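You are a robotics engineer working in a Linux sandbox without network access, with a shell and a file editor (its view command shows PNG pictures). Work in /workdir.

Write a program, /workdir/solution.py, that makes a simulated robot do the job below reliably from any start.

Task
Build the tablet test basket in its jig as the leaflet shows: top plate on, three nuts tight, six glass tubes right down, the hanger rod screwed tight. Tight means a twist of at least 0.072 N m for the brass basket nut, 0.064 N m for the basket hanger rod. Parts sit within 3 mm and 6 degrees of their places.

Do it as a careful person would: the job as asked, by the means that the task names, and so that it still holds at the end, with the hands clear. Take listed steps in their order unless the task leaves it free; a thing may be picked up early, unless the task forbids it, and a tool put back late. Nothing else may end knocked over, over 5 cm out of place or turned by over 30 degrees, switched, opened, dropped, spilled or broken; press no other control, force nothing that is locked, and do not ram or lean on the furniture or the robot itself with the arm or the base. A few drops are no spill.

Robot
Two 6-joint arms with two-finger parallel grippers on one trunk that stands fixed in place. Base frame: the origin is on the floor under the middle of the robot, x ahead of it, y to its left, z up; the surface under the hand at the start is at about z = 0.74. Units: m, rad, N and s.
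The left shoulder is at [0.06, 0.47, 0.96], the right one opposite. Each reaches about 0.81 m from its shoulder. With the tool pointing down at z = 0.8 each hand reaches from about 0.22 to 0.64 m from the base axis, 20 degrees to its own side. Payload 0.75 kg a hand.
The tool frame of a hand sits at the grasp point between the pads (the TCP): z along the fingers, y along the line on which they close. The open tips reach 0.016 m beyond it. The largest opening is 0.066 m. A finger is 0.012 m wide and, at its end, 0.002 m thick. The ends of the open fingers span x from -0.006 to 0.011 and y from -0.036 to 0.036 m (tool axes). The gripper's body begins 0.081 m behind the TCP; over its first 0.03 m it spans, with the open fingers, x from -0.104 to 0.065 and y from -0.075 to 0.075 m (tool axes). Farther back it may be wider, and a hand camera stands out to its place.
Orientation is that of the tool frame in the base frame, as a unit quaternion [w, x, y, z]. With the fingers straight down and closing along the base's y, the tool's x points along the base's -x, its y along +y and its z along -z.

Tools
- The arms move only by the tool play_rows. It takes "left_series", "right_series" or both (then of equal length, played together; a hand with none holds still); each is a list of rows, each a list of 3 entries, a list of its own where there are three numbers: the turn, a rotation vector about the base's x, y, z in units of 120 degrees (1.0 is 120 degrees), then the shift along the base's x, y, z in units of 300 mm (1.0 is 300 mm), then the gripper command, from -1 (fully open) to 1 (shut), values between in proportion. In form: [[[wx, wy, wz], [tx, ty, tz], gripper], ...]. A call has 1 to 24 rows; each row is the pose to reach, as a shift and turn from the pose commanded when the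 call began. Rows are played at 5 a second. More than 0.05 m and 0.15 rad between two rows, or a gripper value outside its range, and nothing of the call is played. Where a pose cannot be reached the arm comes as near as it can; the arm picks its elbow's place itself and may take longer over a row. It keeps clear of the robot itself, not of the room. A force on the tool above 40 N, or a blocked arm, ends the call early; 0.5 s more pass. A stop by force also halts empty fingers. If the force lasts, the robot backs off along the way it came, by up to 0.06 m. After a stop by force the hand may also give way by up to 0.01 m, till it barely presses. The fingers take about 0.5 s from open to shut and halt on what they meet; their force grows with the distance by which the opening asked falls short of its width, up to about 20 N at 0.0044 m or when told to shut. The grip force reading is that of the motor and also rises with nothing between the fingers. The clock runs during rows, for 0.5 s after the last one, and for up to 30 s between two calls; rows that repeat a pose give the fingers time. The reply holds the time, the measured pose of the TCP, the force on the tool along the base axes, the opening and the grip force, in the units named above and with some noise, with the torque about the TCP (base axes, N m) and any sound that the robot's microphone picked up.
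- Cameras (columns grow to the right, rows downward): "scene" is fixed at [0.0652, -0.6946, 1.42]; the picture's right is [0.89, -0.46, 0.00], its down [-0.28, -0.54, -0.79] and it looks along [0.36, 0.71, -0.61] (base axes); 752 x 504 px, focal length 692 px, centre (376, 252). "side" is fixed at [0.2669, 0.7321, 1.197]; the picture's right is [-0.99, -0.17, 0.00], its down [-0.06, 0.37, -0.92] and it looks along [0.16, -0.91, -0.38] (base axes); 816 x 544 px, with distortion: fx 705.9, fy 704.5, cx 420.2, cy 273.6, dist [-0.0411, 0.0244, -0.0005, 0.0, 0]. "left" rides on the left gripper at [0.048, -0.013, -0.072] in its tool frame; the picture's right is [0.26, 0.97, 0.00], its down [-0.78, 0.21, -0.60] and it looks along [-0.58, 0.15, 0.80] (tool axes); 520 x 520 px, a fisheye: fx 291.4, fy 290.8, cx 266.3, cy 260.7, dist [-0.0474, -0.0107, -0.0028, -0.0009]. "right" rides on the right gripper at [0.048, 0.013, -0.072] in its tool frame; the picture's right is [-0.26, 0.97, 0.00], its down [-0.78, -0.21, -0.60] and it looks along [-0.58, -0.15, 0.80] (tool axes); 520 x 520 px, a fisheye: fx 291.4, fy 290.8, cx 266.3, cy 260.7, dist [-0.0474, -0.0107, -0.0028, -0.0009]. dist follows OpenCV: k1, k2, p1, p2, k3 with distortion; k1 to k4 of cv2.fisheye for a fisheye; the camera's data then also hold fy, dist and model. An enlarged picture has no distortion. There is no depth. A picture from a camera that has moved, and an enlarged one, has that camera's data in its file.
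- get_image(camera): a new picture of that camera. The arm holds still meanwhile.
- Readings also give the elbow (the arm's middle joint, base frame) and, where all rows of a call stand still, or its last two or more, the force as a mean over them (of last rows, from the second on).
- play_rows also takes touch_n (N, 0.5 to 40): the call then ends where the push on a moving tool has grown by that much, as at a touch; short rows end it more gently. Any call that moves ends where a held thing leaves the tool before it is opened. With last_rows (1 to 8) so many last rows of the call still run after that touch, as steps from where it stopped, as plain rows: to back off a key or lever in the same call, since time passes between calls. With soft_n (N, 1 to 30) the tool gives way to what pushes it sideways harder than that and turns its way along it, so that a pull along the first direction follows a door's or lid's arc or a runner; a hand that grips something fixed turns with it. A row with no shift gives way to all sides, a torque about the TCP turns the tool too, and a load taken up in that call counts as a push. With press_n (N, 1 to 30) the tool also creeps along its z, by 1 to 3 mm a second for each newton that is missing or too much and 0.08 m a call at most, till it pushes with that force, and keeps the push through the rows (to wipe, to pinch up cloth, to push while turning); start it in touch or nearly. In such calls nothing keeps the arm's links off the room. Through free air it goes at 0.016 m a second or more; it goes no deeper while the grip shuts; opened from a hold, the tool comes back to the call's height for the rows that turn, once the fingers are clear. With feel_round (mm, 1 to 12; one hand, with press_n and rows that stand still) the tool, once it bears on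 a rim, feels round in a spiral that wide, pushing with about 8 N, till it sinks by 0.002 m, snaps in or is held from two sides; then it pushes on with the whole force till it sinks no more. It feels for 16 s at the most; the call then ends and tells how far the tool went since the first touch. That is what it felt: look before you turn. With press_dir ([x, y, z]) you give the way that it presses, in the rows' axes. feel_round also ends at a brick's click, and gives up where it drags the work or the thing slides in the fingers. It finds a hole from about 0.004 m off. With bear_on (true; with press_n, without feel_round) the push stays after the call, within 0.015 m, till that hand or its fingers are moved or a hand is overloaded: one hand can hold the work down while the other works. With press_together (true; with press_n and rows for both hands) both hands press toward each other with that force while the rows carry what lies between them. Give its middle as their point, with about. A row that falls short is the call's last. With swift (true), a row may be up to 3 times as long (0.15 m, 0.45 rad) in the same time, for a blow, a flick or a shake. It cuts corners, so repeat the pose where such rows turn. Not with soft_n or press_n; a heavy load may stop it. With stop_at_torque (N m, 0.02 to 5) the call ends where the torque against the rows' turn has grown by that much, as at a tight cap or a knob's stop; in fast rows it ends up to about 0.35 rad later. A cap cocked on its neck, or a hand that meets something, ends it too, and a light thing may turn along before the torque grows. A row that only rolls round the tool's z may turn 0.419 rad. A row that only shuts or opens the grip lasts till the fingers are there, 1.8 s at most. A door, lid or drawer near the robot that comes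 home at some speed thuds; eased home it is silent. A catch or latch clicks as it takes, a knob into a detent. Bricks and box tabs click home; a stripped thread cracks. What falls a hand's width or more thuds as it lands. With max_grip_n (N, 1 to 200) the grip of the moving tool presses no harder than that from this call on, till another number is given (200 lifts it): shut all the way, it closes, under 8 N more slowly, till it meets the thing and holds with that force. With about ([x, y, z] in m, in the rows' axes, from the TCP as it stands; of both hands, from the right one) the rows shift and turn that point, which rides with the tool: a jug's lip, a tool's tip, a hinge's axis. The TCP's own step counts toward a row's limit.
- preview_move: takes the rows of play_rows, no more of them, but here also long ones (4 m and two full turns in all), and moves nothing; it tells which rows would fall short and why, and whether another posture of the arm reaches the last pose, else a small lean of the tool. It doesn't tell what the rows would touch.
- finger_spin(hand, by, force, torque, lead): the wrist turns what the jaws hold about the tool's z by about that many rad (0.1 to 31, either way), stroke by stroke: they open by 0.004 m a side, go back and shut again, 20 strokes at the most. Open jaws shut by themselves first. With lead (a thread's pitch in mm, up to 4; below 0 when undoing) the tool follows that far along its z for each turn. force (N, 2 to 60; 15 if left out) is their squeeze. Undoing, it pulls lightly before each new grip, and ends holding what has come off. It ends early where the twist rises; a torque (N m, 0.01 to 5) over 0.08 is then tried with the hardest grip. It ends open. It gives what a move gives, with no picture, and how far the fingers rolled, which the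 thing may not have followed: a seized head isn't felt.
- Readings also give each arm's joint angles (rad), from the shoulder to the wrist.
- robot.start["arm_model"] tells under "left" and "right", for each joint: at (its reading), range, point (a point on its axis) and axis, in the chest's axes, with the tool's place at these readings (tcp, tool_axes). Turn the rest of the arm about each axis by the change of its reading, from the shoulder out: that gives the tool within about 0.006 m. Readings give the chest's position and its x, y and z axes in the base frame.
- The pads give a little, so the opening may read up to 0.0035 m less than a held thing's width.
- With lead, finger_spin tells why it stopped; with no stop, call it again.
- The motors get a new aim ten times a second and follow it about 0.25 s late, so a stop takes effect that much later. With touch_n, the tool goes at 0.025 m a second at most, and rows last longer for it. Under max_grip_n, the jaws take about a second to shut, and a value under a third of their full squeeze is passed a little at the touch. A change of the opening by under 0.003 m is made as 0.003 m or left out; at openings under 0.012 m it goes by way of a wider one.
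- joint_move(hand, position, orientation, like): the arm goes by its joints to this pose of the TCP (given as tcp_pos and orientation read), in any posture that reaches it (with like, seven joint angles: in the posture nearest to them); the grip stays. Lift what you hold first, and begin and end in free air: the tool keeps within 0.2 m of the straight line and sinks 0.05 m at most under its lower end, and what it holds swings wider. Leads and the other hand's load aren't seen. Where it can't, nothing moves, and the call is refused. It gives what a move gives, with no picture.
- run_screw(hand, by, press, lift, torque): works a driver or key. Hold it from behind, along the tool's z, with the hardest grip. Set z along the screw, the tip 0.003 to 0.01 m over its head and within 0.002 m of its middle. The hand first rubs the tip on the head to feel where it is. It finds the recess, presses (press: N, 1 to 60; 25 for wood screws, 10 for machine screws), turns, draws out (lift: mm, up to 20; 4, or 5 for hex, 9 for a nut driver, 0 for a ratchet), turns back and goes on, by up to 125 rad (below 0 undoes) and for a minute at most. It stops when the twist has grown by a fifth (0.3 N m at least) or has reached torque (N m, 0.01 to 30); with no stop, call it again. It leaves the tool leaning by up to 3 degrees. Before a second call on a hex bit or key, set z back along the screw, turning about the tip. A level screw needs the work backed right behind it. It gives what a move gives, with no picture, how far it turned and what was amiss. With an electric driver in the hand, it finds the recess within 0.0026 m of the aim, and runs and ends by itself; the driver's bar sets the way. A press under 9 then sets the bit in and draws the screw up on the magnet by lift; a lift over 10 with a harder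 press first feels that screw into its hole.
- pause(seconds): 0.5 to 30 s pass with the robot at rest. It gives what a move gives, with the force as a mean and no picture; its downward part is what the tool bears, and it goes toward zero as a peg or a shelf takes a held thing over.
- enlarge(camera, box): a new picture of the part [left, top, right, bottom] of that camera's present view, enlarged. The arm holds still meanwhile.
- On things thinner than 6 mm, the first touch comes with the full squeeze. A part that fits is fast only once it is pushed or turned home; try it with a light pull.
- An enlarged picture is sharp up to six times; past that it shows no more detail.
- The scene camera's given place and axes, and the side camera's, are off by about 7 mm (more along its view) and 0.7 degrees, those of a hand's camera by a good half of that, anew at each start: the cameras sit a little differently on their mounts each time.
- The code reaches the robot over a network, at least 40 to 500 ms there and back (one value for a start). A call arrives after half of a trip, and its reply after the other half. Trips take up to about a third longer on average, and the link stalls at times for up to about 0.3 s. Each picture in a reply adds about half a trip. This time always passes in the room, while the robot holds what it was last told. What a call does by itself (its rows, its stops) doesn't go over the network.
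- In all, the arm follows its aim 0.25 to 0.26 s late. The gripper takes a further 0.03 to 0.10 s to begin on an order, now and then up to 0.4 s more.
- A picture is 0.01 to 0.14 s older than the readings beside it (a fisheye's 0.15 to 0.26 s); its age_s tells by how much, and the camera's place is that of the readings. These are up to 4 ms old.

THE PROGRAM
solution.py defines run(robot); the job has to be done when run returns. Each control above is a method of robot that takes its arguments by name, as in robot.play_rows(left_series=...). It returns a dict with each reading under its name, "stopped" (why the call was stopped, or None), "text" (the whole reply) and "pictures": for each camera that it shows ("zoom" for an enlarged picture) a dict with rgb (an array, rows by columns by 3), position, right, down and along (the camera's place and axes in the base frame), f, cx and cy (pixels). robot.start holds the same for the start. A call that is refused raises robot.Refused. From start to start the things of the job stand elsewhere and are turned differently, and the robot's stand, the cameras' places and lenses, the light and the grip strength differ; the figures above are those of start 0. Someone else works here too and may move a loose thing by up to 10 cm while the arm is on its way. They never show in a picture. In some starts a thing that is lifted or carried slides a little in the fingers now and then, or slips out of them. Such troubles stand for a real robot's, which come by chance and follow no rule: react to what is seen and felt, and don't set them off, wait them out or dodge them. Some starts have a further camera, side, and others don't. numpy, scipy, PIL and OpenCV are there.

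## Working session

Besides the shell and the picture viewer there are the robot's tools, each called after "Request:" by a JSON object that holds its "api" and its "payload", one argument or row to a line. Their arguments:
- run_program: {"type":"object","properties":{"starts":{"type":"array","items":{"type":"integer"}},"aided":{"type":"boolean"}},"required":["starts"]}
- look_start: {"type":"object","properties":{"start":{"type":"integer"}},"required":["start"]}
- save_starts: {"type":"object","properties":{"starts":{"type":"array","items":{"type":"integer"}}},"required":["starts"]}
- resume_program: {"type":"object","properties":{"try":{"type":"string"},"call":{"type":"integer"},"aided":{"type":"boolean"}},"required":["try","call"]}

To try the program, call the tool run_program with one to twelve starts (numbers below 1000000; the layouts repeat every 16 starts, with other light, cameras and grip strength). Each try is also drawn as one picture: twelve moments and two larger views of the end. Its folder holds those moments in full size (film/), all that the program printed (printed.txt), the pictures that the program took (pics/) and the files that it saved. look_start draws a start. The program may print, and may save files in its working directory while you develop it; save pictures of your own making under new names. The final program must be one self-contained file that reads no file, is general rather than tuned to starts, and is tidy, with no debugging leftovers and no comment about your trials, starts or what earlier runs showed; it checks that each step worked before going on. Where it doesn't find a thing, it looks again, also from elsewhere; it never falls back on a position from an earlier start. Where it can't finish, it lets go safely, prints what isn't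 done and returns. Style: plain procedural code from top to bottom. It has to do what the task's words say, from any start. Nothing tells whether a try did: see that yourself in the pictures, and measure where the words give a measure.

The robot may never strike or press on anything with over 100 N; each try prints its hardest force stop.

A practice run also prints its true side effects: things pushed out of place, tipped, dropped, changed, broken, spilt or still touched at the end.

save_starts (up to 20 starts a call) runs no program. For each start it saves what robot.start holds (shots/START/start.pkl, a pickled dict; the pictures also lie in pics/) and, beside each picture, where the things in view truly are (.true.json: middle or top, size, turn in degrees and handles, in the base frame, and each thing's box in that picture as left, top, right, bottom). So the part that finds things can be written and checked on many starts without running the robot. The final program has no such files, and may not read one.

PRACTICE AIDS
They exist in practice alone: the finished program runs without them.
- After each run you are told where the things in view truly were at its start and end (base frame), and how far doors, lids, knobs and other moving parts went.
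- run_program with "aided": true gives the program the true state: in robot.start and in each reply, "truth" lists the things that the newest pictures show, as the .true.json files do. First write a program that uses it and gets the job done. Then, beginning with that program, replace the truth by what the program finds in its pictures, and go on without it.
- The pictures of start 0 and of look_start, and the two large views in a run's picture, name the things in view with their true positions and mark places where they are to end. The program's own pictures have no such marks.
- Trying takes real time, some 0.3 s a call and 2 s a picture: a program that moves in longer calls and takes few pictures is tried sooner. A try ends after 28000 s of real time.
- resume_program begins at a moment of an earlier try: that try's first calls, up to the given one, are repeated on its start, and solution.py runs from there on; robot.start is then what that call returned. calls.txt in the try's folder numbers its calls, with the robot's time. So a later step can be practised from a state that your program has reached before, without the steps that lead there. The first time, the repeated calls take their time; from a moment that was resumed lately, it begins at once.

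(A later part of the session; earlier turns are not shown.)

```bash
cd /workdir/src; cat e_find.py f_plan.py
```

```text
# ---------------------------------------------------------------- finding the loose parts

MAP_LOW, MAP_STEP, MAP_SIZE = np.array([0.17, -0.51]), 0.0015, (370, 750)
LENGTH = {"plate": BOSS_STUD_TOP, "nut": NUT_TOP, "tube": TUBE_TOP, "rod": ROD_TOP}
RADIUS = {"plate": 0.049, "nut": 0.0078, "tube": TUBE_RADIUS, "rod": 0.011}
CONVINCING = {"plate": 0.4, "nut": 0.32, "tube": 0.28, "rod": 0.33}


def middle(thing):
    return apply(thing["pose"], LENGTH[thing["kind"]] / 2 * UP)


def upright(thing):
    return thing["pose"][2, 2] > 0.95


def light_lines(image):
    lines = cv2.morphologyEx(image.min(2), cv2.MORPH_TOPHAT, cv2.getStructuringElement(cv2.MORPH_ELLIPSE, (11, 11)))
    return np.clip((lines - 0.01) / 0.08, 0, 1)


def any_edges(image):
    return np.linalg.norm(doubled_slopes(image, 0.02), axis=2)


def brassy(image):
    red, green, blue = np.moveaxis(image, 2, 0)
    return np.clip((np.minimum(red, green) - blue) / (red + 0.05) / 0.12 - 1, 0, 1) * (red > green)


def reddish(image):
    red, green, blue = np.moveaxis(image, 2, 0)
    return np.clip((red - np.maximum(green, blue)) / (red + 0.05) / 0.12 - 1.5, 0, 1)


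def not_table(image):
    red, green, blue = np.moveaxis(image, 2, 0)
    return np.clip(2.5 - (2 * green - red - blue) / (green + 0.05) / 0.06, 0, 1)


def maps_of(views, clue, heights):
    """The mean of a clue over all views, on level planes at these heights above the table."""
    sums = np.zeros((len(heights), *MAP_SIZE[::-1], 2), np.float32)
    for view in views:
        layer = np.dstack([cv2.GaussianBlur(clue(view["image"]), (0, 0), 1.0) * view["clear"], view["clear"]]).astype(np.float32)
        for total, height in zip(sums, heights):
            total += laid_flat(view, layer, TABLE + height, MAP_LOW, MAP_STEP, MAP_SIZE)
    return sums[..., 0] / (sums[..., 1] + 0.3)


def ring_score(plane, rings, band):
    """How much more the plane shows on the rings (centre, radius) than beside them."""
    half = int((max(length(centre) + radius for centre, radius in rings) + 3 * band) / MAP_STEP)
    cells = np.stack(np.meshgrid(*[np.arange(-half, half + 1) * MAP_STEP] * 2), -1)
    off = np.min([abs(np.linalg.norm(cells - centre, axis=2) - radius) for centre, radius in rings], 0)
    on, beside = off < band, (off > 1.6 * band) & (off < 3 * band)
    return cv2.filter2D(plane, -1, on / on.sum() - beside / beside.sum(), borderType=cv2.BORDER_CONSTANT)


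def best_spots(scores, apart, floor, most):
    """Peaks over a list of score maps, as (which map, x and y)."""
    scores = np.array(scores)
    return [(int(scores[:, row, column].argmax()), MAP_LOW + MAP_STEP * np.array([column, row]))
            for row, column in peaks(scores.max(0), int(apart / MAP_STEP), floor, most)]


def lying(yaw, slope=0.0):
    return pose(rot_z(yaw) @ rot_y(np.pi / 2 - slope))


def standing_guesses(views):
    """Guesses as (kind, pose, doubt about its place, turns to try from that pose)."""
    still, guesses = [np.eye(4)], []
    feet = (0, 0.008)
    rims = [ring_score(plane, [((0, 0), 0.0112)], 0.0013) for plane in maps_of(views, light_lines, np.add(feet, TUBE_TOP))]
    for which, spot in best_spots(rims, 0.012, 0.07, 14):
        guesses.append(("tube", shift(*spot, TABLE + feet[which]), 0.003, still))
    faces, yaws = maps_of(views, any_edges, [PLATE_TOP])[0], np.radians(np.arange(0, 60, 6))
    plates = [ring_score(faces, [((0, 0), 0.049)] + [(rot_z(yaw)[:2, :2] @ socket, 0.0136) for socket in SOCKETS], 0.0015) for yaw in yaws]
    for which, spot in best_spots(plates, 0.04, 0.06, 3):
        guesses.append(("plate", pose(rot_z(yaws[which]), [*spot, TABLE]), 0.003, still))
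    for _, spot in best_spots([ring_score(maps_of(views, brassy, [0.009])[0], [((0, 0), 0)], 0.007)], 0.008, 0.2, 8):
        guesses.append(("nut", shift(*spot, TABLE), 0.003, still))
    for _, spot in best_spots([ring_score(maps_of(views, reddish, [0.089])[0], [((0, 0), 0)], 0.01)], 0.02, 0.2, 4):
        guesses.append(("rod", shift(*spot, TABLE + 0.005), 0.003, still))
    return guesses


def lying_tube_guesses(views):
    """Find pairs of long lines a tube's width apart."""
    sums, fine = np.zeros((*MAP_SIZE[::-1], 3), np.float32), (2 * MAP_SIZE[0], 2 * MAP_SIZE[1])
    for view in views:
        flat = laid_flat(view, np.dstack([view["image"], view["clear"]]), TABLE + 0.015, MAP_LOW, MAP_STEP / 2, fine)
        clear = cv2.erode(flat[..., 3], np.ones((5, 5)))[..., None]
        sums += cv2.resize(np.dstack([doubled_slopes(flat[..., :3], 0.006) * clear, clear]), MAP_SIZE, interpolation=cv2.INTER_AREA)
    field = sums[..., :2] / (sums[..., 2:] + 1)
    x, y = np.meshgrid(*[np.arange(-28, 29) * MAP_STEP] * 2)
    yaws, scores = np.radians(np.arange(0, 180, 7.5)), []
    for yaw in yaws:
        along, across = x * np.cos(yaw) + y * np.sin(yaw), y * np.cos(yaw) - x * np.sin(yaw)
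        lines = field @ np.float32([-np.cos(2 * yaw), -np.sin(2 * yaw)])
        bands = [(abs(along) < 0.033) & (abs(across - off) < 0.004) for off in (-0.012, 0.012, -0.025, 0.025)]
        left, right, *beside = [cv2.filter2D(lines, -1, band / band.sum()) for band in bands]
        scores.append(np.minimum(left, right) - np.clip(beside, 0, 1).mean(0))
    rests = [(0.012, 0.012), (0.012, 0.021), (0.021, 0.012), (0.012, 0.03), (0.03, 0.012), (0.02, 0.02)]
    return [("tube", shift(*spot, TABLE), 0.021,
             [shift(z=(a + b) / 2) @ lying(yaws[which] + off, np.arcsin((b - a) / TUBE_TOP)) @ shift(z=-TUBE_TOP / 2)
              for a, b in rests for off in (-0.1, 0, 0.1)]) for which, spot in best_spots(scores, 0.025, 0.1, 14)]


def lying_rod_guesses(views):
    """Either end of a fallen rod may rest on the table or on something."""
    knobs, reach = (0.011, 0.024, 0.037), (KNOB_FOOT + ROD_TOP) / 2
    spots = best_spots([ring_score(plane, [((0, 0), 0)], 0.01) for plane in maps_of(views, reddish, knobs)], 0.015, 0.2, 4)
    return [("rod", shift(*spot, TABLE + knobs[which]), 0.004,
             [lying(yaw, np.arcsin((knobs[which] - foot) / reach)) @ shift(z=-reach)
              for yaw in np.radians(np.arange(0, 360, 4)) for foot in (0.007, 0.02, 0.033)]) for which, spot in spots]


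def lying_nut_guesses(views):
    spots = best_spots([ring_score(maps_of(views, brassy, [0.009])[0], [((0, 0), 0)], 0.007)], 0.008, 0.2, 6)
    turns = [lying(yaw) @ shift(z=-NUT_TOP / 2) for yaw in np.radians(np.arange(0, 360, 15))]
    return [("nut", shift(*spot, TABLE + RADIUS["nut"]), 0.003, turns) for _, spot in spots]


def freedom(thing, doubt, tip=0.004):
    """How far a fit may turn and shift a part that rests on the table."""
    if upright(thing):
        return [tip, tip, 0.05 * (thing["kind"] == "plate"), doubt, doubt, 0.0015]
    return [0.08, 0.08, 0, doubt, doubt, doubt]


def oriented(views, thing):
    """A plate looks alike every sixth of a turn but for its post holes: turn it to where these show."""
    if thing["kind"] != "plate":
        return thing
    patch, choices = lattice(*[np.linspace(-0.003, 0.003, 7)] * 2, [PLATE_TOP]), []
    for frame in (thing["pose"], thing["pose"] @ pose(rot_z(np.pi / 3))):
        patches = [apply(frame @ shift(*post), patch) for post in POSTS]
        roughness = [sample(view["image"], pixels(view, points)[None])[0].std(0).sum()
                     for view in views for points in patches if in_sight(view, points).all()]
        choices.append((np.median(roughness) if roughness else 0, frame))
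    return {**thing, "pose": max(choices, key=lambda choice: choice[0])[1]}


def confirm(views, kind, start, doubt, turns, others):
    """Fit a guess in the views that show it best. Returns the thing and the share of its edges that match."""
    thing = {"kind": kind, "pose": start}
    spots = axis_points({"kind": kind, "pose": start @ turns[0]})
    views = [view for view in views if in_sight(view, spots).any()]
    views = sorted(views, key=lambda view: length(view["camera"][:3, 3] - spots[3]) / view["focal"] / in_sight(view, spots).mean() ** 2)[:5]
    thing = moved([thing], scan(views, [thing], others, turns, doubt, 0.001 + doubt / 28))[0]
    move, share = match(views, [thing], others, freedom(thing, 0.003), 0.002)
    return oriented(views, moved([thing], move)[0]), share


def axis_points(thing, count=7):
    return apply(thing["pose"], np.outer(np.linspace(0.1, 0.9, count), LENGTH[thing["kind"]] * UP))


def overlap(a, b):
    apart = np.linalg.norm(axis_points(a)[:, None] - axis_points(b), axis=2).min()
    return apart < 0.75 * (RADIUS[a["kind"]] + RADIUS[b["kind"]])


def find_parts(views, wanted, basket):
    """The best supported loose parts, at most wanted[kind] of each."""
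    found = []

    def accept(guesses):
        results = [confirm(views, *guess, basket) for guess in guesses
                   if wanted[guess[0]] and length(guess[1][:2, 3] - basket[0]["pose"][:2, 3]) > 0.05]
        for thing, share in sorted(results, key=lambda result: -result[1]):
            room = wanted[thing["kind"]] - sum(other["kind"] == thing["kind"] for other in found)
            if room and share > CONVINCING[thing["kind"]] and not any(overlap(thing, other) for other in found):
                found.append(thing)

    accept(standing_guesses(views))
    for kind, fallen_guesses in (("tube", lying_tube_guesses), ("nut", lying_nut_guesses), ("rod", lying_rod_guesses)):
        if sum(thing["kind"] == kind for thing in found) < wanted[kind]:
            accept(fallen_guesses(views))
    return found


def free_table(views, things):
    """For each cell of the map, how far it is to anything low that isn't one of the parts."""
    free = (maps_of(views, lambda image: 1 - not_table(image), [0.008])[0] > 0.4).astype(np.uint8)
    for thing in things:
        if thing["kind"] in ("plate", "nut") or not upright(thing):
            for point in axis_points(thing):
                centre = np.round((point[:2] - MAP_LOW) / MAP_STEP).astype(int).tolist()
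                cv2.circle(free, centre, int((RADIUS[thing["kind"]] + 0.005 * upright(thing)) / MAP_STEP), 1, -1)
    return cv2.distanceTransform(cv2.morphologyEx(free, cv2.MORPH_CLOSE, np.ones((5, 5))), cv2.DIST_L2, 5) * MAP_STEP


# ---------------------------------------------------------------- keeping clear

PAD = np.array([0.0035, 0.0, TIP])
CLUTTER_TOP = TABLE + 0.026
PILLARS = {"jig": [((0, 0), 0.049, 0.010)] + [(post, 0.0045, STUD_TOP) for post in POSTS],
           "plate": [((0, 0), 0.049, PLATE_TOP), ((0, 0), 0.007, BOSS_TOP), ((0, 0), 0.0025, BOSS_STUD_TOP)],
           **{kind: [((0, 0), RADIUS[kind], LENGTH[kind])] for kind in ("nut", "tube", "rod")}}


def hand_points(opening):
    """Points on the gripper in the tool's frame, and the extra room that each wants."""
    fingers = np.vstack([lattice(np.linspace(-0.0014 - 0.355 * back, 0.0084 + 0.3 * back, 3 + int(back / 0.015)),
                                 side * (opening / 2 + np.array([0.098 * back, 0.002 + 0.45 * back])), [TIP - back])
                         for side in (1, -1) for back in (0, 0.003, 0.006, 0.01, 0.015, 0.022, 0.03, 0.04, 0.055, 0.07)])
    across = np.linspace(-0.03, 0.03, 5)
    body = np.vstack([lattice([-0.035, -0.012, 0.012, 0.035], np.linspace(-0.075, 0.075, 9), [-0.081]),
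                      lattice([0.045, 0.066], across, [-0.07]), lattice([0.068], across, [-0.095]),
                      lattice(np.linspace(-0.11, -0.05, 4), across, [-0.095]),
                      lattice([-0.035, 0.035], [-0.035, 0.035], [-0.13, -0.18, -0.23])])
    return np.vstack([fingers, body]), np.r_[0.08 * (TIP - fingers[:, 2]), np.full(len(body), 0.006)]


def part_points(thing):
    angles, radius = np.radians(np.arange(0, 360, 20)), RADIUS[thing["kind"]]
    ring = np.stack([radius * np.cos(angles), radius * np.sin(angles), 0 * angles], 1)
    heights = [0] if thing["kind"] == "plate" else np.linspace(0, LENGTH[thing["kind"]], 4)
    return apply(thing["pose"], np.vstack([ring + z * UP for z in heights] + [ring / 2]))


def without(things, thing):
    return [other for other in things if other is not thing]


def surroundings(job, target, taken=None):
    """What stands near: upright cylinders (x, y, radius, top), and the x from which the leaflet may lean away."""
    rows = []
    for thing in job["basket"] + without(job["loose"], taken):
        radius = RADIUS.get(thing["kind"])
        if upright(thing):
            rows += [[*apply(thing["pose"], [*centre, 0])[:2], size, thing["pose"][2, 3] + top] for centre, size, top in PILLARS[thing["kind"]]]
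        else:
            rows += [[x, y, radius, z + radius] for x, y, z in axis_points(thing)]
    return {"pillars": np.array(rows), "free": job["free"], "leaflet": max(job["basket"][0]["pose"][0, 3] + 0.11, target[0] + 0.03)}


def room_at(free, points):
    return sample(free, ((points[..., :2] - MAP_LOW) / MAP_STEP).reshape(1, -1, 2))[0]


def clearance(around, points, extra=0.0):
    pillars = around["pillars"]
    aside = np.c_[np.linalg.norm(points[:, None, :2] - pillars[:, :2], axis=2) - pillars[:, 2], room_at(around["free"], points)]
    above = points[:, 2:] - np.r_[pillars[:, 3], CLUTTER_TOP]
    gaps = np.where((aside > 0) & (above > 0), np.hypot(aside, above), np.maximum(aside, above)).min(1)
    height = points[:, 2] - TABLE
    leaflet = 0.7 * (height + around["leaflet"] - points[:, 0])
    trunk = np.maximum(points[:, 0] - 0.17, points[:, 2] - 0.91)
    return float((np.min([gaps, height + 0.004, leaflet, trunk], 0) - extra).min())


def reachable_near(arm, tool):
    """The joints for this pose, or for the nearest one on the way to the shoulder."""
    inward = unit((shoulder(arm["hand"]) - tool[:3, 3]) * [1, 1, 0])
    for back in np.arange(0, 0.15, 0.003):
        q = joints_for(arm, shift(*(back * inward)) @ tool)
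        if q[2] > JOINT_LOW[2] - 0.06:
            break
    return q


def travel(job, arm, goal, opening=None):
    """Go up, across and down to the goal, no higher than the things on the table ask for."""
    start = located(arm)
    around = surroundings(job, np.maximum(start[:3, 3], goal[:3, 3]))
    points, extra = hand_points(max(arm["width"], opening or 0))
    if arm["held"]:
        points = np.vstack([points, part_points(arm["held"])])
        extra = np.pad(extra, (0, len(points) - len(extra)))
    for level in np.arange(min(start[2, 3], goal[2, 3]), 1.06, 0.012):
        ups = [[reachable_near(arm, shift(z=rise) @ end) for rise in np.linspace(0, max(level - end[2, 3], 0), int(max(level - end[2, 3], 0) / 0.025) + 2)]
               for end in (start, goal)]
        across = by_joints(ups[0][-1], ups[1][-1])
        checks = np.linspace(ups[0][-1], ups[1][-1], 3 * len(across))
        if all(clearance(around, apply(located(arm, q), points), extra) > 0.013 for q in checks):
            break
    rise = ups[0][1:] + ups[0][-1:] if level > start[2, 3] else []
    if rise and opening is not None and not follow(arm, rise):
        return False
    path = (rise if opening is None else []) + across + (ups[1][::-1] if level > goal[2, 3] else [])
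    return follow(arm, path, None if opening is None else grip_for(opening))


def make_way(job, arm):
    for other in job["arms"]:
        if other is not arm and length(located(other)[:3, 3] - resting_place(other)[:3, 3]) > 0.04:
            travel(job, other, resting_place(other), FULL_OPENING)


def survey(job):
    """Look over the whole table with both hands and list the loose parts afresh."""
    views = []
    for arm in sorted(job["arms"], key=lambda arm: abs(located(arm)[1, 3])):
        make_way(job, arm)
        side = SIDE[arm["hand"]]
        columns = side * np.array([0.08, 0.26, 0.44] if side > 0 else [0.0, 0.16, 0.32]) + job["surveys"] % 3 * 0.03 * side
        for x, tilt, order in ((0.28, 0.0, 1), (0.33, 0.3, -1), (0.45, 0.35, 1)):
            for y in columns[::order]:
                tools = [pose(aim(-yaw * side, tilt + more), (x, y, 1.02)) for yaw, more in ((0.15, 0), (0.6, 0.1), (0.7, 0.3))]
                tools = [tool for tool in tools if within_reach(joints_for(arm, tool))]
                if tools and travel(job, arm, tools[0], FULL_OPENING):
                    views += [snap(arm, [100, 55, 290, 245]), snap(arm, [230, 55, 420, 245])]
    job["surveys"] += 1
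    wanted = {kind: count - len(fitted(job, kind)) for kind, count in NEEDED.items()}
    job["loose"] = find_parts(views, wanted, job["basket"])
    job["free"] = free_table(views, job["loose"])
    return len(job["loose"]) == sum(wanted.values())


# ---------------------------------------------------------------- choosing a grasp

NEEDED = {"plate": 1, "nut": 3, "tube": 6, "rod": 1}
SPINS = np.radians(np.arange(0, 360, 10))
TILTS = np.radians([0, 10, 20, 28, 36, 44, 52, 62, 72, 81, 90, -44, -52, -60, -70, -80, -90])
GRIP_HEIGHT = {"plate": 0.0095, "nut": 0.005, "tube": TUBE_TOP - 0.010, "rod": 0.078}
FALLEN_TUBE_GRIPS = np.linspace(GRIP_HEIGHT["tube"], 0.011, 5)
GRIP_WIDTH = {"plate": 0.014, "nut": 0.0152, "tube": 0.0248, "rod": 0.0218}
LEAD_IN = {"plate": STUD_TOP - SHOULDER, "nut": STUD_TOP - SHOULDER - PLATE_TOP,
           "tube": SHOULDER + PLATE_TOP + NUT_TOP - FLOOR, "rod": BOSS_STUD_TOP - BOSS_TOP}
HOVER = 0.035
SLIDE = 0.035
AWKWARD = 6


def fitted(job, kind):
    return [thing for thing in job["basket"] if thing["kind"] == kind]


def open_seats(job, kind):
    """The poses in the basket that still lack a part of this kind."""
    jig = job["basket"][0]["pose"]
    places = {"plate": [(0, 0, SHOULDER)], "nut": [(*post, SHOULDER + PLATE_TOP) for post in POSTS],
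              "tube": [(*socket, FLOOR) for socket in SOCKETS], "rod": [(0, 0, SHOULDER + BOSS_TOP)]}[kind]
    seats = [jig @ shift(*place) for place in places]
    return [seat for seat in seats if all(length(seat[:2, 3] - thing["pose"][:2, 3]) > 0.01 for thing in fitted(job, kind))]


def grip_height(thing):
    return thing.get("grip", GRIP_HEIGHT[thing["kind"]])


def hold_on(thing, spin, tilt):
    """The tool's pose when it grips the thing; one that lies is gripped past its axis."""
    turn = aim(spin, tilt)
    deeper = 0 if upright(thing) else 0.4 * RADIUS[thing["kind"]]
    height = grip_height(thing) + 0.003 * abs(np.sin(tilt))
    return thing["pose"] @ pose(turn, height * UP - turn @ (PAD - deeper * UP))


def posture_cost(arm, tool, rise):
    low, high = joints_for(arm, tool), joints_for(arm, shift(z=rise) @ tool)
    if not (within_reach(low) and within_reach(high)):
        return np.inf
    return (max(0.95 - min(low[2], high[2]), 0) / 0.35) ** 2 + (low[5] / 2.5) ** 2 + (low[3] / 2) ** 2


def crowding_cost(gap):
    return np.inf if gap < 0.0005 else (max(0.009 - gap, 0) / 0.004) ** 2


def grasp_costs(job, thing, rise, spare, taken=None):
    """The cost of having the hand on the thing, by arm, tilt and spin, with the fingers open by spare."""
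    around = surroundings(job, thing["pose"][:3, 3], taken)
    points, extra = hand_points(GRIP_WIDTH[thing["kind"]] + spare)
    costs = np.full((2, len(TILTS), len(SPINS)), np.inf)
    for tilt, spin in np.ndindex(costs.shape[1:]):
        tool = hold_on(thing, SPINS[spin], TILTS[tilt])
        if abs(tool[2, 1]) > 0.36 or tool[2, 2] > -0.1:
            continue
        postures = np.array([posture_cost(arm, tool, rise) for arm in job["arms"]])
        if postures.min() < np.inf:
            costs[:, tilt, spin] = postures + (1 + tool[2, 2]) * 4 + crowding_cost(clearance(around, apply(tool, points), extra))
    return costs


def best_pairing(kind, first, second):
    """The cheapest hold that suits both cost tables: total cost, arm, tilt, first spin, second spin."""
    period = len(SPINS) // 3 if kind == "plate" else 1
    first, second = [costs.reshape(*costs.shape[:2], -1, period) for costs in (first, second)]
    totals = first.min(2) + second.min(2)
    arm, tilt, phase = np.unravel_index(totals.argmin(), totals.shape)
    spins = [SPINS[costs[arm, tilt, :, phase].argmin() * period + phase] for costs in (first, second)]
    return totals.min(), arm, TILTS[tilt], *spins


def resting_spots(job, radius, count=4):
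    """Free places on the table that both hands reach."""
    spots = lattice(np.arange(0.25, 0.46, 0.015), np.arange(-0.2, 0.21, 0.015), [TABLE])
    pillars = surroundings(job, spots[0])["pillars"]
    room = np.minimum(room_at(job["free"], spots), (np.linalg.norm(spots[:, None, :2] - pillars[:, :2], axis=2) - pillars[:, 2]).min(1) - 0.015)
    far = np.maximum(*[np.linalg.norm(spots - shoulder(hand), axis=1) for hand in HANDS])
    chosen = []
    for index in np.argsort(far - 2 * np.minimum(room - radius, 0.04)):
        if len(chosen) < count and room[index] > radius + 0.012 and all(length(spots[index] - spot) > 0.05 for spot in chosen):
            chosen.append(spots[index])
    return [shift(*spot) for spot in chosen]


def ways_to_hold(thing):
    """A fallen tube may be taken with either end as its top, and anywhere along its length."""
    if upright(thing) or thing["kind"] != "tube":
        return [thing]
    ends = (thing["pose"], thing["pose"] @ shift(z=TUBE_TOP) @ pose(rot_y(np.pi)))
    return [{**thing, "pose": end, "grip": grip} for end in ends for grip in FALLEN_TUBE_GRIPS]


def stopovers(job, kind, seat_costs, fallen_tube):
    """Places on the table on the way to the seat, as (part there, its grasp costs, cost of the rest of the way)."""
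    stops = []
    for spot in resting_spots(job, TUBE_TOP / 2 if fallen_tube else RADIUS[kind]):
        standing = {"kind": kind, "pose": spot}
        costs = grasp_costs(job, standing, HOVER, 0.012)
        onward = 2.5 + best_pairing(kind, costs, seat_costs)[0]
        stops.append((standing, costs, onward))
        for yaw in np.radians(np.arange(0, 360, 60)) if fallen_tube else []:
            laid = {"kind": kind, "pose": spot @ shift(z=TUBE_RADIUS) @ lying(yaw) @ shift(z=-TUBE_TOP / 2)}
            raising = 1.0 + best_pairing(kind, grasp_costs(job, laid, HOVER, 0.012), costs)[0]
            for grip in FALLEN_TUBE_GRIPS if raising < np.inf else []:
                stops.append(({**laid, "grip": grip}, grasp_costs(job, {**laid, "grip": grip}, HOVER, 0.012), raising + onward))
    return stops


def cheapest_move(job, sources, goals):
    best = {"cost": np.inf}
    for thing, version, take_costs in sources:
        for goal, put_costs, onward in goals:
            cost, arm, tilt, take, put = best_pairing(thing["kind"], take_costs, put_costs)
            if grip_height(version) == grip_height(goal) and cost + onward < best["cost"]:
                best = {"cost": cost + onward, "arm": job["arms"][arm], "thing": thing, "version": version, "tilt": tilt,
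                        "take": take, "goal": goal["pose"] @ pose(rot_z(put - take)), "final": onward == 0}
    return best


def loose(job, kind):
    return [thing for thing in job["loose"] if thing["kind"] == kind]


def costs_at_seat(job, kind, seat, filled):
    """Grasp costs at a seat once these others are filled. A rod is best held aslant, so that its foot shows."""
    basket = job["basket"] + [{"kind": kind, "pose": other} for other in without(filled, seat)]
    costs = grasp_costs({**job, "basket": basket}, {"kind": kind, "pose": shift(z=0.002) @ seat}, LEAD_IN[kind] + 0.01, 0.004)
    return costs + 2.0 * (kind == "rod") * (abs(TILTS[:, None]) < 0.3)


def plan_move(job, kind, things):
    """The next move of one of the things toward the seat that can least wait: into it, or to a place on the way."""
    seats = open_seats(job, kind)
    if not things or not seats:
        return None
    while len(seats) > 1:
        seats = without(seats, min(seats, key=lambda seat: costs_at_seat(job, kind, seat, seats).min()))
    seat, seat_costs = seats[0], costs_at_seat(job, kind, seats[0], [])
    for standing in (True, False):
        sources = [(thing, version, grasp_costs(job, version, HOVER, 0.012, thing))
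                   for thing in things if upright(thing) == standing for version in ways_to_hold(thing)]
        fallen_tube = kind == "tube" and not standing
        goals = [] if fallen_tube else [({"kind": kind, "pose": seat}, seat_costs, 0)]
        if sources and cheapest_move(job, sources, goals)["cost"] > 4:
            goals += stopovers(job, kind, seat_costs, fallen_tube)
        plan = cheapest_move(job, sources, goals)
        if plan["cost"] < np.inf:
            return plan
    return None


def access(job, thing):
    """The cost of the best grasp on a loose part."""
    return min(grasp_costs(job, version, HOVER, 0.012, thing).min() for version in ways_to_hold(thing))


def shut_in_later(job):
    """The fallen tubes that no hand could reach once the plate and its nuts are on."""
    later = {**job, "loose": [], "basket": job["basket"] + [{"kind": "plate", "pose": seat @ shift(z=NUT_TOP)} for seat in open_seats(job, "plate")]}
    return [thing for thing in loose(job, "tube") if not upright(thing) and access(later, thing) > AWKWARD]


def stand_places(job, rod):
    """Where the rod can be slid in its stand, which never gets farther than SLIDE from its own place."""
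    places = []
    for way in [SLIDE * rot_z(angle)[:, 0] - job["slid"] for angle in np.radians(np.arange(0, 360, 30))]:
        place = shift(*way) @ rod["pose"]
        front = place[:3, 3] + np.array([0.02 * rot_z(angle) @ unit(way) for angle in (-0.9, 0, 0.9)])
        track = np.linspace(rod["pose"][:3, 3], place[:3, 3], 6)
        gaps = [np.linalg.norm((track - middle(thing))[:, :2], axis=1).min() - RADIUS[thing["kind"]] for thing in without(job["loose"], rod)]
        if length(way) > 0.025 and room_at(job["free"], front).min() > 0.012 and min(gaps, default=1) > STAND_RADIUS + 0.008:
            places.append(place)
    return places


def plan_clearing(job, kind):
    """The move of a standing part that opens the way to a part of this kind, or None."""
    blocked, best = [thing for thing in loose(job, kind) if access(job, thing) > AWKWARD], {"cost": np.inf}
    for other in filter(upright, job["loose"]):
        rest = without(job["loose"], other)
        freed = [thing for thing in without(blocked, other)
                 if length(middle(thing) - middle(other)) < 0.2 and access({**job, "loose": rest}, thing) < access(job, thing) - 1]
        goals = []
        for place in [] if not freed else stand_places(job, other) if other["kind"] == "rod" else resting_spots(job, RADIUS[other["kind"]]):
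            goal = {"kind": other["kind"], "pose": place}
            trial = {**job, "loose": rest + [goal]}
            costs = np.array([access(trial, thing) for thing in freed])
            goals.append((goal, grasp_costs(trial, goal, HOVER, 0.012, goal), 1 + costs.min() + np.minimum(costs, 10).mean()))
        if goals:
            plan = cheapest_move(job, [(other, other, grasp_costs(job, other, HOVER, 0.012, other))], goals)
            best = min(best, {**plan, "slide": other["kind"] == "rod"}, key=lambda entry: entry["cost"])
    return best if best["cost"] < np.inf else None
```

```bash
cd /workdir/src; cat g_hand.py h_screw.py i_run.py; cat /tmp/sub.py
```

```text
# ---------------------------------------------------------------- taking a part

def ball_round(thing):
    return middle(thing), np.hypot(RADIUS[thing["kind"]], LENGTH[thing["kind"]] / 2) + 0.012


def find_again(job, arm, thing):
    """The thing's pose as the hovering hand sees it, or None if it is no longer there."""
    views, others = [look_at(arm, *ball_round(thing))], job["basket"] + without(job["loose"], thing)
    thing = moved([thing], scan(views, [thing], others, [np.eye(4)], 0.007, 0.001))[0]
    move, share = match(views, [thing], others, freedom(thing, 0.002), 0.0015)
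    return oriented(views, moved([thing], move)[0])["pose"] if share > CONVINCING[thing["kind"]] else None


def in_hand(arm):
    return moved([arm["held"]], located(arm))[0]


def tool_for(arm, place):
    """The tool's pose that brings the held part to this place."""
    return place @ inverse(arm["held"]["pose"])


def still_held(arm):
    return -0.0045 < arm["width"] - GRIP_WIDTH[arm["held"]["kind"]] < 0.003


def measure_held(job, arm, view):
    """Find how the part sits in the fingers, also after it has slid or swung between them."""
    thing, tool = in_hand(arm), located(arm)
    kind, axis = thing["kind"], thing["pose"][:3, 2]
    across = unit(np.cross(tool[:3, 1], axis))
    pivot = pose(np.stack([across, np.cross(axis, across), axis], 1), apply(thing["pose"], grip_height(thing) * UP))
    spread = [0.01, 0.04, 0.03 * (kind == "plate"), 0.002, 0.0007, 0.001]
    small = [shift(z=z) @ pose(rot_y(angle)) for z in (0, -0.003, -0.006) for angle in np.radians(np.arange(-15, 16, 3))]
    large = [shift(z=z) @ pose(rot_y(angle) @ rot_z(spin)) for z in np.arange(-0.008, 0.003, 0.002)
             for angle in np.radians(np.arange(-30, 31, 3)) for spin in ((-0.1, 0, 0.1) if kind == "plate" else (0,))]
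    fits = []
    for slides, span in (([np.eye(4)], 0), (small, 0.002), (large, 0.005)):
        first = scan([view], [thing], job["basket"], slides, span, 0.001, pivot)
        move, share = match([view], moved([thing], first), job["basket"], spread, 0.002, first @ pivot)
        shown = len(outline(view, moved([thing], move @ first), job["basket"]))
        fits.append(((share - 0.2 - 0.05 * len(fits)) * shown, share, move @ first))
        if len(fits) > 1 and max(fit[1] for fit in fits) > CONVINCING[kind] + 0.1:
            break
    _, share, move = max(fits, key=lambda result: result[0])
    if share > CONVINCING[kind]:
        arm["held"]["pose"] = inverse(tool) @ move @ thing["pose"]
    return share > CONVINCING[kind]


def check_held(job, arm):
    return still_held(arm) and measure_held(job, arm, look_at(arm, *ball_round(in_hand(arm))))


def settle(arm, tool, point, sideways, upward):
    """Aim again until this point of the tool is where the pose has it. False if it stays well off."""
    for attempt in range(4):
        off = apply(located(arm), point) - apply(tool, point)
        error = max(length(off[:2]) / sideways, abs(off[2]) / upward)
        if error < 1 + 0.3 * attempt or attempt == 3:
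            return error < 2
        glide(arm, tool)


def take_hold(job, plan):
    """Shut the fingers on the planned part. Returns "held", "replan" if it lies a little otherwise, or "lost"."""
    arm, thing, version = plan["arm"], plan["thing"], plan["version"]
    planned = hold_on(version, plan["take"], plan["tilt"])
    make_way(job, arm)
    seen = find_again(job, arm, thing) if travel(job, arm, shift(z=HOVER) @ planned, GRIP_WIDTH[thing["kind"]] + 0.012) else None
    if seen is None:
        return "lost"
    part = moved([version], seen @ inverse(thing["pose"]))[0]
    thing["pose"] = seen
    tool = hold_on(part, plan["take"], plan["tilt"])
    if length(tool[:3, 3] - planned[:3, 3]) > 0.005 or length(rotvec(tool @ inverse(planned))) > 0.15:
        return "replan"
    if not (glide(arm, shift(z=0.6 * HOVER) @ tool) and glide(arm, tool) and settle(arm, tool, PAD, 0.0015, 0.0015)):
        return "lost"
    part = moved([part], inverse(located(arm)))[0]
    set_fingers(arm, 0)
    arm["held"] = moved([part], shift(y=-apply(part["pose"], grip_height(part) * UP)[1]))[0]
    job["loose"] = without(job["loose"], thing)
    return "held" if still_held(arm) else "lost"


def lift(job, arm):
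    return glide(arm, shift(z=HOVER) @ located(arm)) and check_held(job, arm)


def let_go(arm, opening):
    arm["held"] = None
    set_fingers(arm, opening)
    glide(arm, shift(z=0.022) @ located(arm))


def leave_on_table(job, arm, place):
    """Bring the held part straight to this place on the table and let go of it."""
    kind = arm["held"]["kind"]
    glide(arm, tool_for(arm, place), 0.003)
    job["loose"].append({"kind": kind, "pose": pose(place[:3, :3], [*in_hand(arm)["pose"][:2, 3], place[2, 3]])})
    let_go(arm, GRIP_WIDTH[kind] + 0.012)


def set_down(job, arm, place):
    """Carry the held part to a place on the table. False if it is lost on the way."""
    travel(job, arm, tool_for(arm, shift(z=0.02) @ place))
    if not check_held(job, arm):
        return False
    glide(arm, tool_for(arm, shift(z=0.008) @ place))
    leave_on_table(job, arm, shift(z=-0.0015) @ place)
    return True


# ---------------------------------------------------------------- fitting a part

THREAD = {"nut": 0.0042, "rod": 0.0042}
SNAGS = {"plate": [LEAD_IN["plate"]], "tube": [LEAD_IN["tube"], SHOULDER + PLATE_TOP - FLOOR, 0.010 - FLOOR]}


def basket_move(job, views, pivot, also=()):
    """How the jig and its plate are displaced in these pictures, or None if they don't show."""
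    bodies, others, fits = job["basket"][:2], job["basket"][2:] + list(also), []
    others = [{**thing, "kind": "fitted tube"} if thing["kind"] == "tube" and thing["pose"][2, 3] < TABLE + 0.03 else thing for thing in others]
    for first in (np.eye(4), scan(views, bodies, others, [shift(z=z) for z in (-0.002, 0, 0.002)], 0.004, 0.001)):
        move, share = match(views, moved(bodies, first), others, [0.006] * 3 + [0.002] * 3, 0.002, first @ pivot)
        fits.append((share, move @ first))
    share, move = max(fits, key=lambda result: result[0])
    return move if share > 0.3 else None


def basket_views(job, arm, thing):
    wide = look_at(arm, job["basket"][0]["pose"][:3, 3] + 0.05 * UP, 0.07)
    return [wide] if thing["kind"] == "plate" else [wide, look_at(arm, *ball_round(thing))]


def sight_seat(job, arm, seat):
    """Take basket and held part from the same place. Returns the seat's pose as this hand sees it, or None."""
    if not still_held(arm):
        return None
    views = basket_views(job, arm, in_hand(arm))
    move = basket_move(job, views, seat, [in_hand(arm)]) if measure_held(job, arm, views[-1]) else None
    return None if move is None else move @ seat


def inspect(job, arm, thing):
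    """The pose in which a part that was let go sits on the basket, or None if it isn't there."""
    for step_back in (0, 0.015):
        if step_back:
            glide(arm, shift(z=step_back) @ located(arm))
        views = basket_views(job, arm, thing)
        move = basket_move(job, views, thing["pose"], [thing])
        if move is None:
            continue
        spread = [0.02, 0.02, 0.02 * (thing["kind"] == "plate"), 0.002, 0.002, 0.002]
        fits = [(*match(views, moved([thing], move @ shift(z=z)), moved(job["basket"], move), spread, 0.002), z) for z in (0, 0.0055)]
        better, share, z = max(fits, key=lambda result: result[1] - 15 * result[2])
        if share > 0.7 * CONVINCING[thing["kind"]]:
            return inverse(move) @ better @ move @ shift(z=z) @ thing["pose"]
    return None


def lower(arm, seat, height, step=0.004):
    """Bring the held part to this height over its seat. Returns how far it stayed above that."""
    glide(arm, tool_for(arm, seat @ shift(z=height)), step)
    return (inverse(seat) @ in_hand(arm)["pose"])[2, 3] - height


def line_up(arm, seat, height):
    lower(arm, seat, height, 0.007)
    settle(arm, tool_for(arm, seat @ shift(z=height)), arm["held"]["pose"][:3, 3], 0.0007, 0.0015)


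def pass_snag(arm, seat, height):
    """Lower the held part past an edge at this height. If it lands on the edge, lift it and swing its foot aside a little."""
    for attempt in range(4):
        pivot = shift(z=height + 0.06)
        aimed = seat @ pivot @ pose(rot(0.015 * (attempt > 0) * rot_z(2.1 * attempt)[:, 0])) @ inverse(pivot)
        line_up(arm, aimed, height + 0.004)
        if lower(arm, aimed, height - 0.005) < 0.0025:
            return True
    return False


def through_hole(job, seat):
    """A tube's seat, leaning so that it passes through the middle of the plate's hole."""
    holes = apply(job["basket"][1]["pose"], [[*socket, PLATE_TOP / 2] for socket in SOCKETS]) - seat[:3, 3]
    return pose(swing(UP, min(holes, key=length)) @ seat[:3, :3], seat[:3, 3])


def enter(job, arm, seat, seen):
    """One try at bringing the held part from above its seat down into it, or onto its thread."""
    kind = arm["held"]["kind"]
    if kind not in THREAD:
        if not all(pass_snag(arm, seen, height) for height in SNAGS[kind]):
            return False
        return kind == "tube" or lower(arm, seen, -0.001) < 0.0035
    line_up(arm, seen, LEAD_IN[kind] + 0.0035)
    lower(arm, seen, THREAD[kind] - 0.002, 0.003)
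    seen = sight_seat(job, arm, seat)
    if seen is None:
        return False
    foot = (inverse(seen) @ in_hand(arm)["pose"])[:3, 3]
    return length(foot[:2]) + foot[2] < THREAD[kind] + 0.0038


def insert(job, plan):
    """Put the held part into its seat, let go and see where it is. False if that doesn't show, or if it wouldn't go in."""
    arm, kind = plan["arm"], plan["thing"]["kind"]
    seat = through_hole(job, plan["goal"]) if kind == "tube" else plan["goal"]
    travel(job, arm, tool_for(arm, seat @ shift(z=LEAD_IN[kind] + 0.008)))
    seen = seat
    for attempt in range(6):
        sighted = sight_seat(job, arm, seat)
        seen = seen if sighted is None else sighted
        if sighted is not None and enter(job, arm, seat, seen) or not still_held(arm):
            break
        lower(arm, seen, LEAD_IN[kind] + 0.008 + 0.004 * (attempt % 2), 0.008)
    else:
        return False
    let_go(arm, GRIP_WIDTH[kind] + 0.005)
    thing = {"kind": kind, "pose": seat @ shift(z=THREAD.get(kind, 0))}
    sits = inspect(job, arm, thing)
    if sits is None:
        return False
    if length((middle({**thing, "pose": sits}) - middle(thing)) * [1, 1, 0.4 if kind in THREAD else 1]) > 0.003:
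        job["loose"].append({**thing, "pose": sits})
    else:
        flat = pose(rot_z(heading(sits[:, 0])), [*sits[:2, 3], seat[2, 3]])
        job["basket"].append({**thing, "pose": flat} if kind == "plate" else thing)
    return True


# ---------------------------------------------------------------- screwing

PITCH = 0.0007
TWIST = 0.1
STROKE_SPARE = 0.008
BEAR_DOWN = 0.0015


def plan_strokes(job, thing):
    """The arm, tilt and range of spins with which the thing is best screwed down, or None."""
    costs = grasp_costs(job, thing, 0.015, STROKE_SPARE)
    step, best = SPINS[1], (np.inf, None)
    for arm, tilt in np.ndindex(costs.shape[:2]):
        joints = np.array([joints_for(job["arms"][arm], hold_on(thing, spin, TILTS[tilt])) for spin in SPINS])
        flips = np.abs(joints - np.roll(joints, 1, 0)).max(1) > 0.45
        for first in range(len(SPINS)):
            for count in range(3, 28):
                span = np.arange(first, first + count + 1) % len(SPINS)
                if costs[arm, tilt, span].max() == np.inf or flips[span[1:]].any():
                    break
                cost = 14 / (count * step) + 0.4 * costs[arm, tilt, span].max()
                if cost < best[0]:
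                    best = (cost, (job["arms"][arm], TILTS[tilt], (first + count) * step, first * step))
    return best[1]


def sweep(arm, thing, tilt, start, end, step):
    """The commands that carry the fingers round the thing from one (spin, height) to another."""
    count = int(abs(end[0] - start[0]) / step) + 1
    tools = [hold_on(moved([thing], shift(z=z))[0], spin, tilt) for spin, z in np.linspace(start, end, count + 1)[1:]]
    return commands_for(arm, [joints_for(arm, tool) for tool in tools])


def regrip(arm, thing, tilt, start, end):
    """Open, swing to the other spin and shut. True if the fingers are then on the thing."""
    wide = grip_for(GRIP_WIDTH[thing["kind"]] + STROKE_SPARE)
    *swinging, resting = sweep(arm, thing, tilt, start, end, 0.41 / (1 + 1.5 * abs(np.sin(tilt))))
    steps = [(command, wide) for command in [arm["command"], *swinging, swinging[-1], resting]] + [(resting, 1)]
    return play(arm, steps, swift=True) and abs(arm["width"] - GRIP_WIDTH[thing["kind"]]) < 0.004


def turn(arm, thing, tilt, start, end, step):
    """Turn the gripped thing. Returns the spin that the fingers got to, and whether the twist stopped them."""
    steps = [(command, 1) for command in sweep(arm, thing, tilt, start, end, step)[:-1]]
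    free = play(arm, steps, swift=step > 0.12, stop_at_torque=TWIST)
    now = heading((inverse(thing["pose"]) @ located(arm))[:3, 1]) - np.pi / 2
    between_ends = (start[0] + end[0]) / 2
    return between_ends + wrap(now - between_ends), not free and "torque" in arm["stopped"]


def run_down(arm, thing, tilt, first, last, height):
    """Turn stroke by stroke, from first to last spin. Returns the height at which the twist stopped two strokes, or None."""
    spin, stops = (first + last) / 2, 0
    for _ in range(int(60 / (first - last)) + 6):
        start = (first + last) / 2 if stops else first
        if not regrip(arm, thing, tilt, (spin, height), (start, height)):
            return None
        step = (0.3 if height > 0.0012 and not stops else 0.2) / (1 + 1.5 * abs(np.sin(tilt)))
        sunk = max(height - PITCH * (start - last) / (2 * np.pi), 0)
        spin, stopped = turn(arm, thing, tilt, (start, height - BEAR_DOWN), (last, sunk - BEAR_DOWN), step)
        height = max(height - PITCH * (start - spin) / (2 * np.pi), 0)
        stops += stopped
        if stops == 2:
            return height
    return None


def screw_down(job, thing):
    """Screw a part that sits on its thread down till it is tight. One that is gone is struck from the basket."""
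    kind = thing["kind"]
    job["basket"] = without(job["basket"], thing)
    seat = min(open_seats(job, kind), key=lambda seat: length(seat[:3, 3] - thing["pose"][:3, 3]))
    seated = {"kind": kind, "pose": pose(None, seat[:3, 3])}
    height, strokes, stopped_at = thing["pose"][2, 3] - seat[2, 3], plan_strokes(job, seated), None
    if strokes is None:
        job["basket"].append(thing)
        return False
    arm, tilt, first, last = strokes
    grip = shift(z=height) @ hold_on(seated, (first + last) / 2, tilt)
    with_it = {**job, "basket": job["basket"] + [thing]}
    make_way(with_it, arm)
    travel(with_it, arm, shift(z=0.02) @ grip, GRIP_WIDTH[kind] + STROKE_SPARE)
    move = basket_move(job, basket_views(job, arm, thing), seat, [thing])
    if move is not None:
        off = shift(*(apply(move, seat[:3, 3]) - seat[:3, 3]))
        if glide(arm, off @ grip):
            stopped_at = run_down(arm, moved([seated], off)[0], tilt, first, last, height)
    let_go(arm, GRIP_WIDTH[kind] + STROKE_SPARE)
    sits = inspect(job, arm, seated)
    if sits is None:
        return False
    height = np.clip(sits[2, 3] - seat[2, 3], 0, THREAD[kind])
    tight = stopped_at is not None and min(height, (height + stopped_at) / 2) < 0.0015
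    job["basket"].append({**moved([seated], shift(z=0 if tight else height))[0], "tight": tight})
    return tight


# ---------------------------------------------------------------- the job

def prepare(job):
    """Find the jig, calibrate both arms on it and list the loose parts."""
    for arm in job["arms"]:
        jump(arm, backward(arm["hand"], resting_place(arm)))
    for arm in job["arms"]:
        if not (calibrate_arm(job, arm) or calibrate_arm(job, arm)):
            return False
        if arm is job["arms"][0]:
            anchor_room(job, arm)
            go_high(arm, resting_place(arm))
    survey(job)
    return True


def free_hand(job, arm):
    """After a setback: set down what the hand still holds, and lift it clear."""
    if arm["held"] and still_held(arm):
        thing = in_hand(arm)
        laid = shift(z=RADIUS[thing["kind"]]) @ lying(heading(thing["pose"][:, 2])) @ shift(z=-LENGTH[thing["kind"]] / 2)
        places = [spot @ (np.eye(4) if upright(thing) and thing["kind"] != "rod" else laid) @ pose(rot_z(spin))
                  for spot in resting_spots(job, max(LENGTH[thing["kind"]] / 2, RADIUS[thing["kind"]])) for spin in SPINS]
        costs = [posture_cost(arm, tool_for(arm, place), HOVER) + 4 * tool_for(arm, place)[2, 2] for place in places]
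        if places and set_down(job, arm, places[int(np.argmin(costs))]):
            return
    let_go(arm, min(arm["width"] + 0.008, FULL_OPENING))


def carry_out(job, plan):
    """Make a planned move. False if the table has to be looked at again."""
    arm, outcome = plan["arm"], take_hold(job, plan)
    if outcome == "replan":
        return True
    if outcome == "held" and plan.get("slide"):
        job["slid"] += (plan["goal"] - plan["thing"]["pose"])[:3, 3] * [1, 1, 0]
        leave_on_table(job, arm, plan["goal"])
        return False
    if outcome == "held" and lift(job, arm) and (insert(job, plan) if plan["final"] else set_down(job, arm, plan["goal"])):
        return True
    free_hand(job, arm)
    return False


def finished(job, kind):
    return sum(kind not in THREAD or thing.get("tight", False) for thing in fitted(job, kind))


def fit_all(job, kind):
    """Fit all parts of this kind. After a setback the table is looked over again."""
    setbacks = 0
    for _ in range(8 * NEEDED[kind] + 10):
        if finished(job, kind) == NEEDED[kind] or setbacks > 5:
            break
        slack = [thing for thing in fitted(job, kind) if kind in THREAD and not thing.get("tight")]
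        if slack:
            setbacks += not screw_down(job, slack[0])
            continue
        plan = plan_move(job, "tube", shut_in_later(job)) if kind == "plate" else None
        plan = plan or plan_move(job, kind, loose(job, kind)) or plan_clearing(job, kind)
        if plan is None or not carry_out(job, plan):
            setbacks += 1
            survey(job)
    return finished(job, kind) == NEEDED[kind]


def run(robot):
    job = {"arms": [new_arm(robot, hand) for hand in HANDS], "basket": [], "loose": [], "surveys": 0, "slid": np.zeros(3),
           "free": np.zeros(MAP_SIZE[::-1], np.float32)}
    if not prepare(job):
        print("Not done: the jig was not found, so nothing was fitted.")
        return
    done = all(fit_all(job, kind) for kind in NEEDED)
    make_way(job, None)
    lacking = ["%d %s" % (count - finished(job, kind), kind) for kind, count in NEEDED.items() if finished(job, kind) < count]
    print("The basket is built." if done else "Not done. Not fitted or not tight: " + ", ".join(lacking))
def sub(f,a,b,n=1):
    f='/workdir/src/'+f; s=open(f).read(); assert s.count(a)==n,(f,a,s.count(a)); open(f,'w').write(s.replace(a,b))
def cut(f,a,b):
    s=open('/workdir/src/'+f).read(); i=s.index(a); return s[i:s.index(b,i)]
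```

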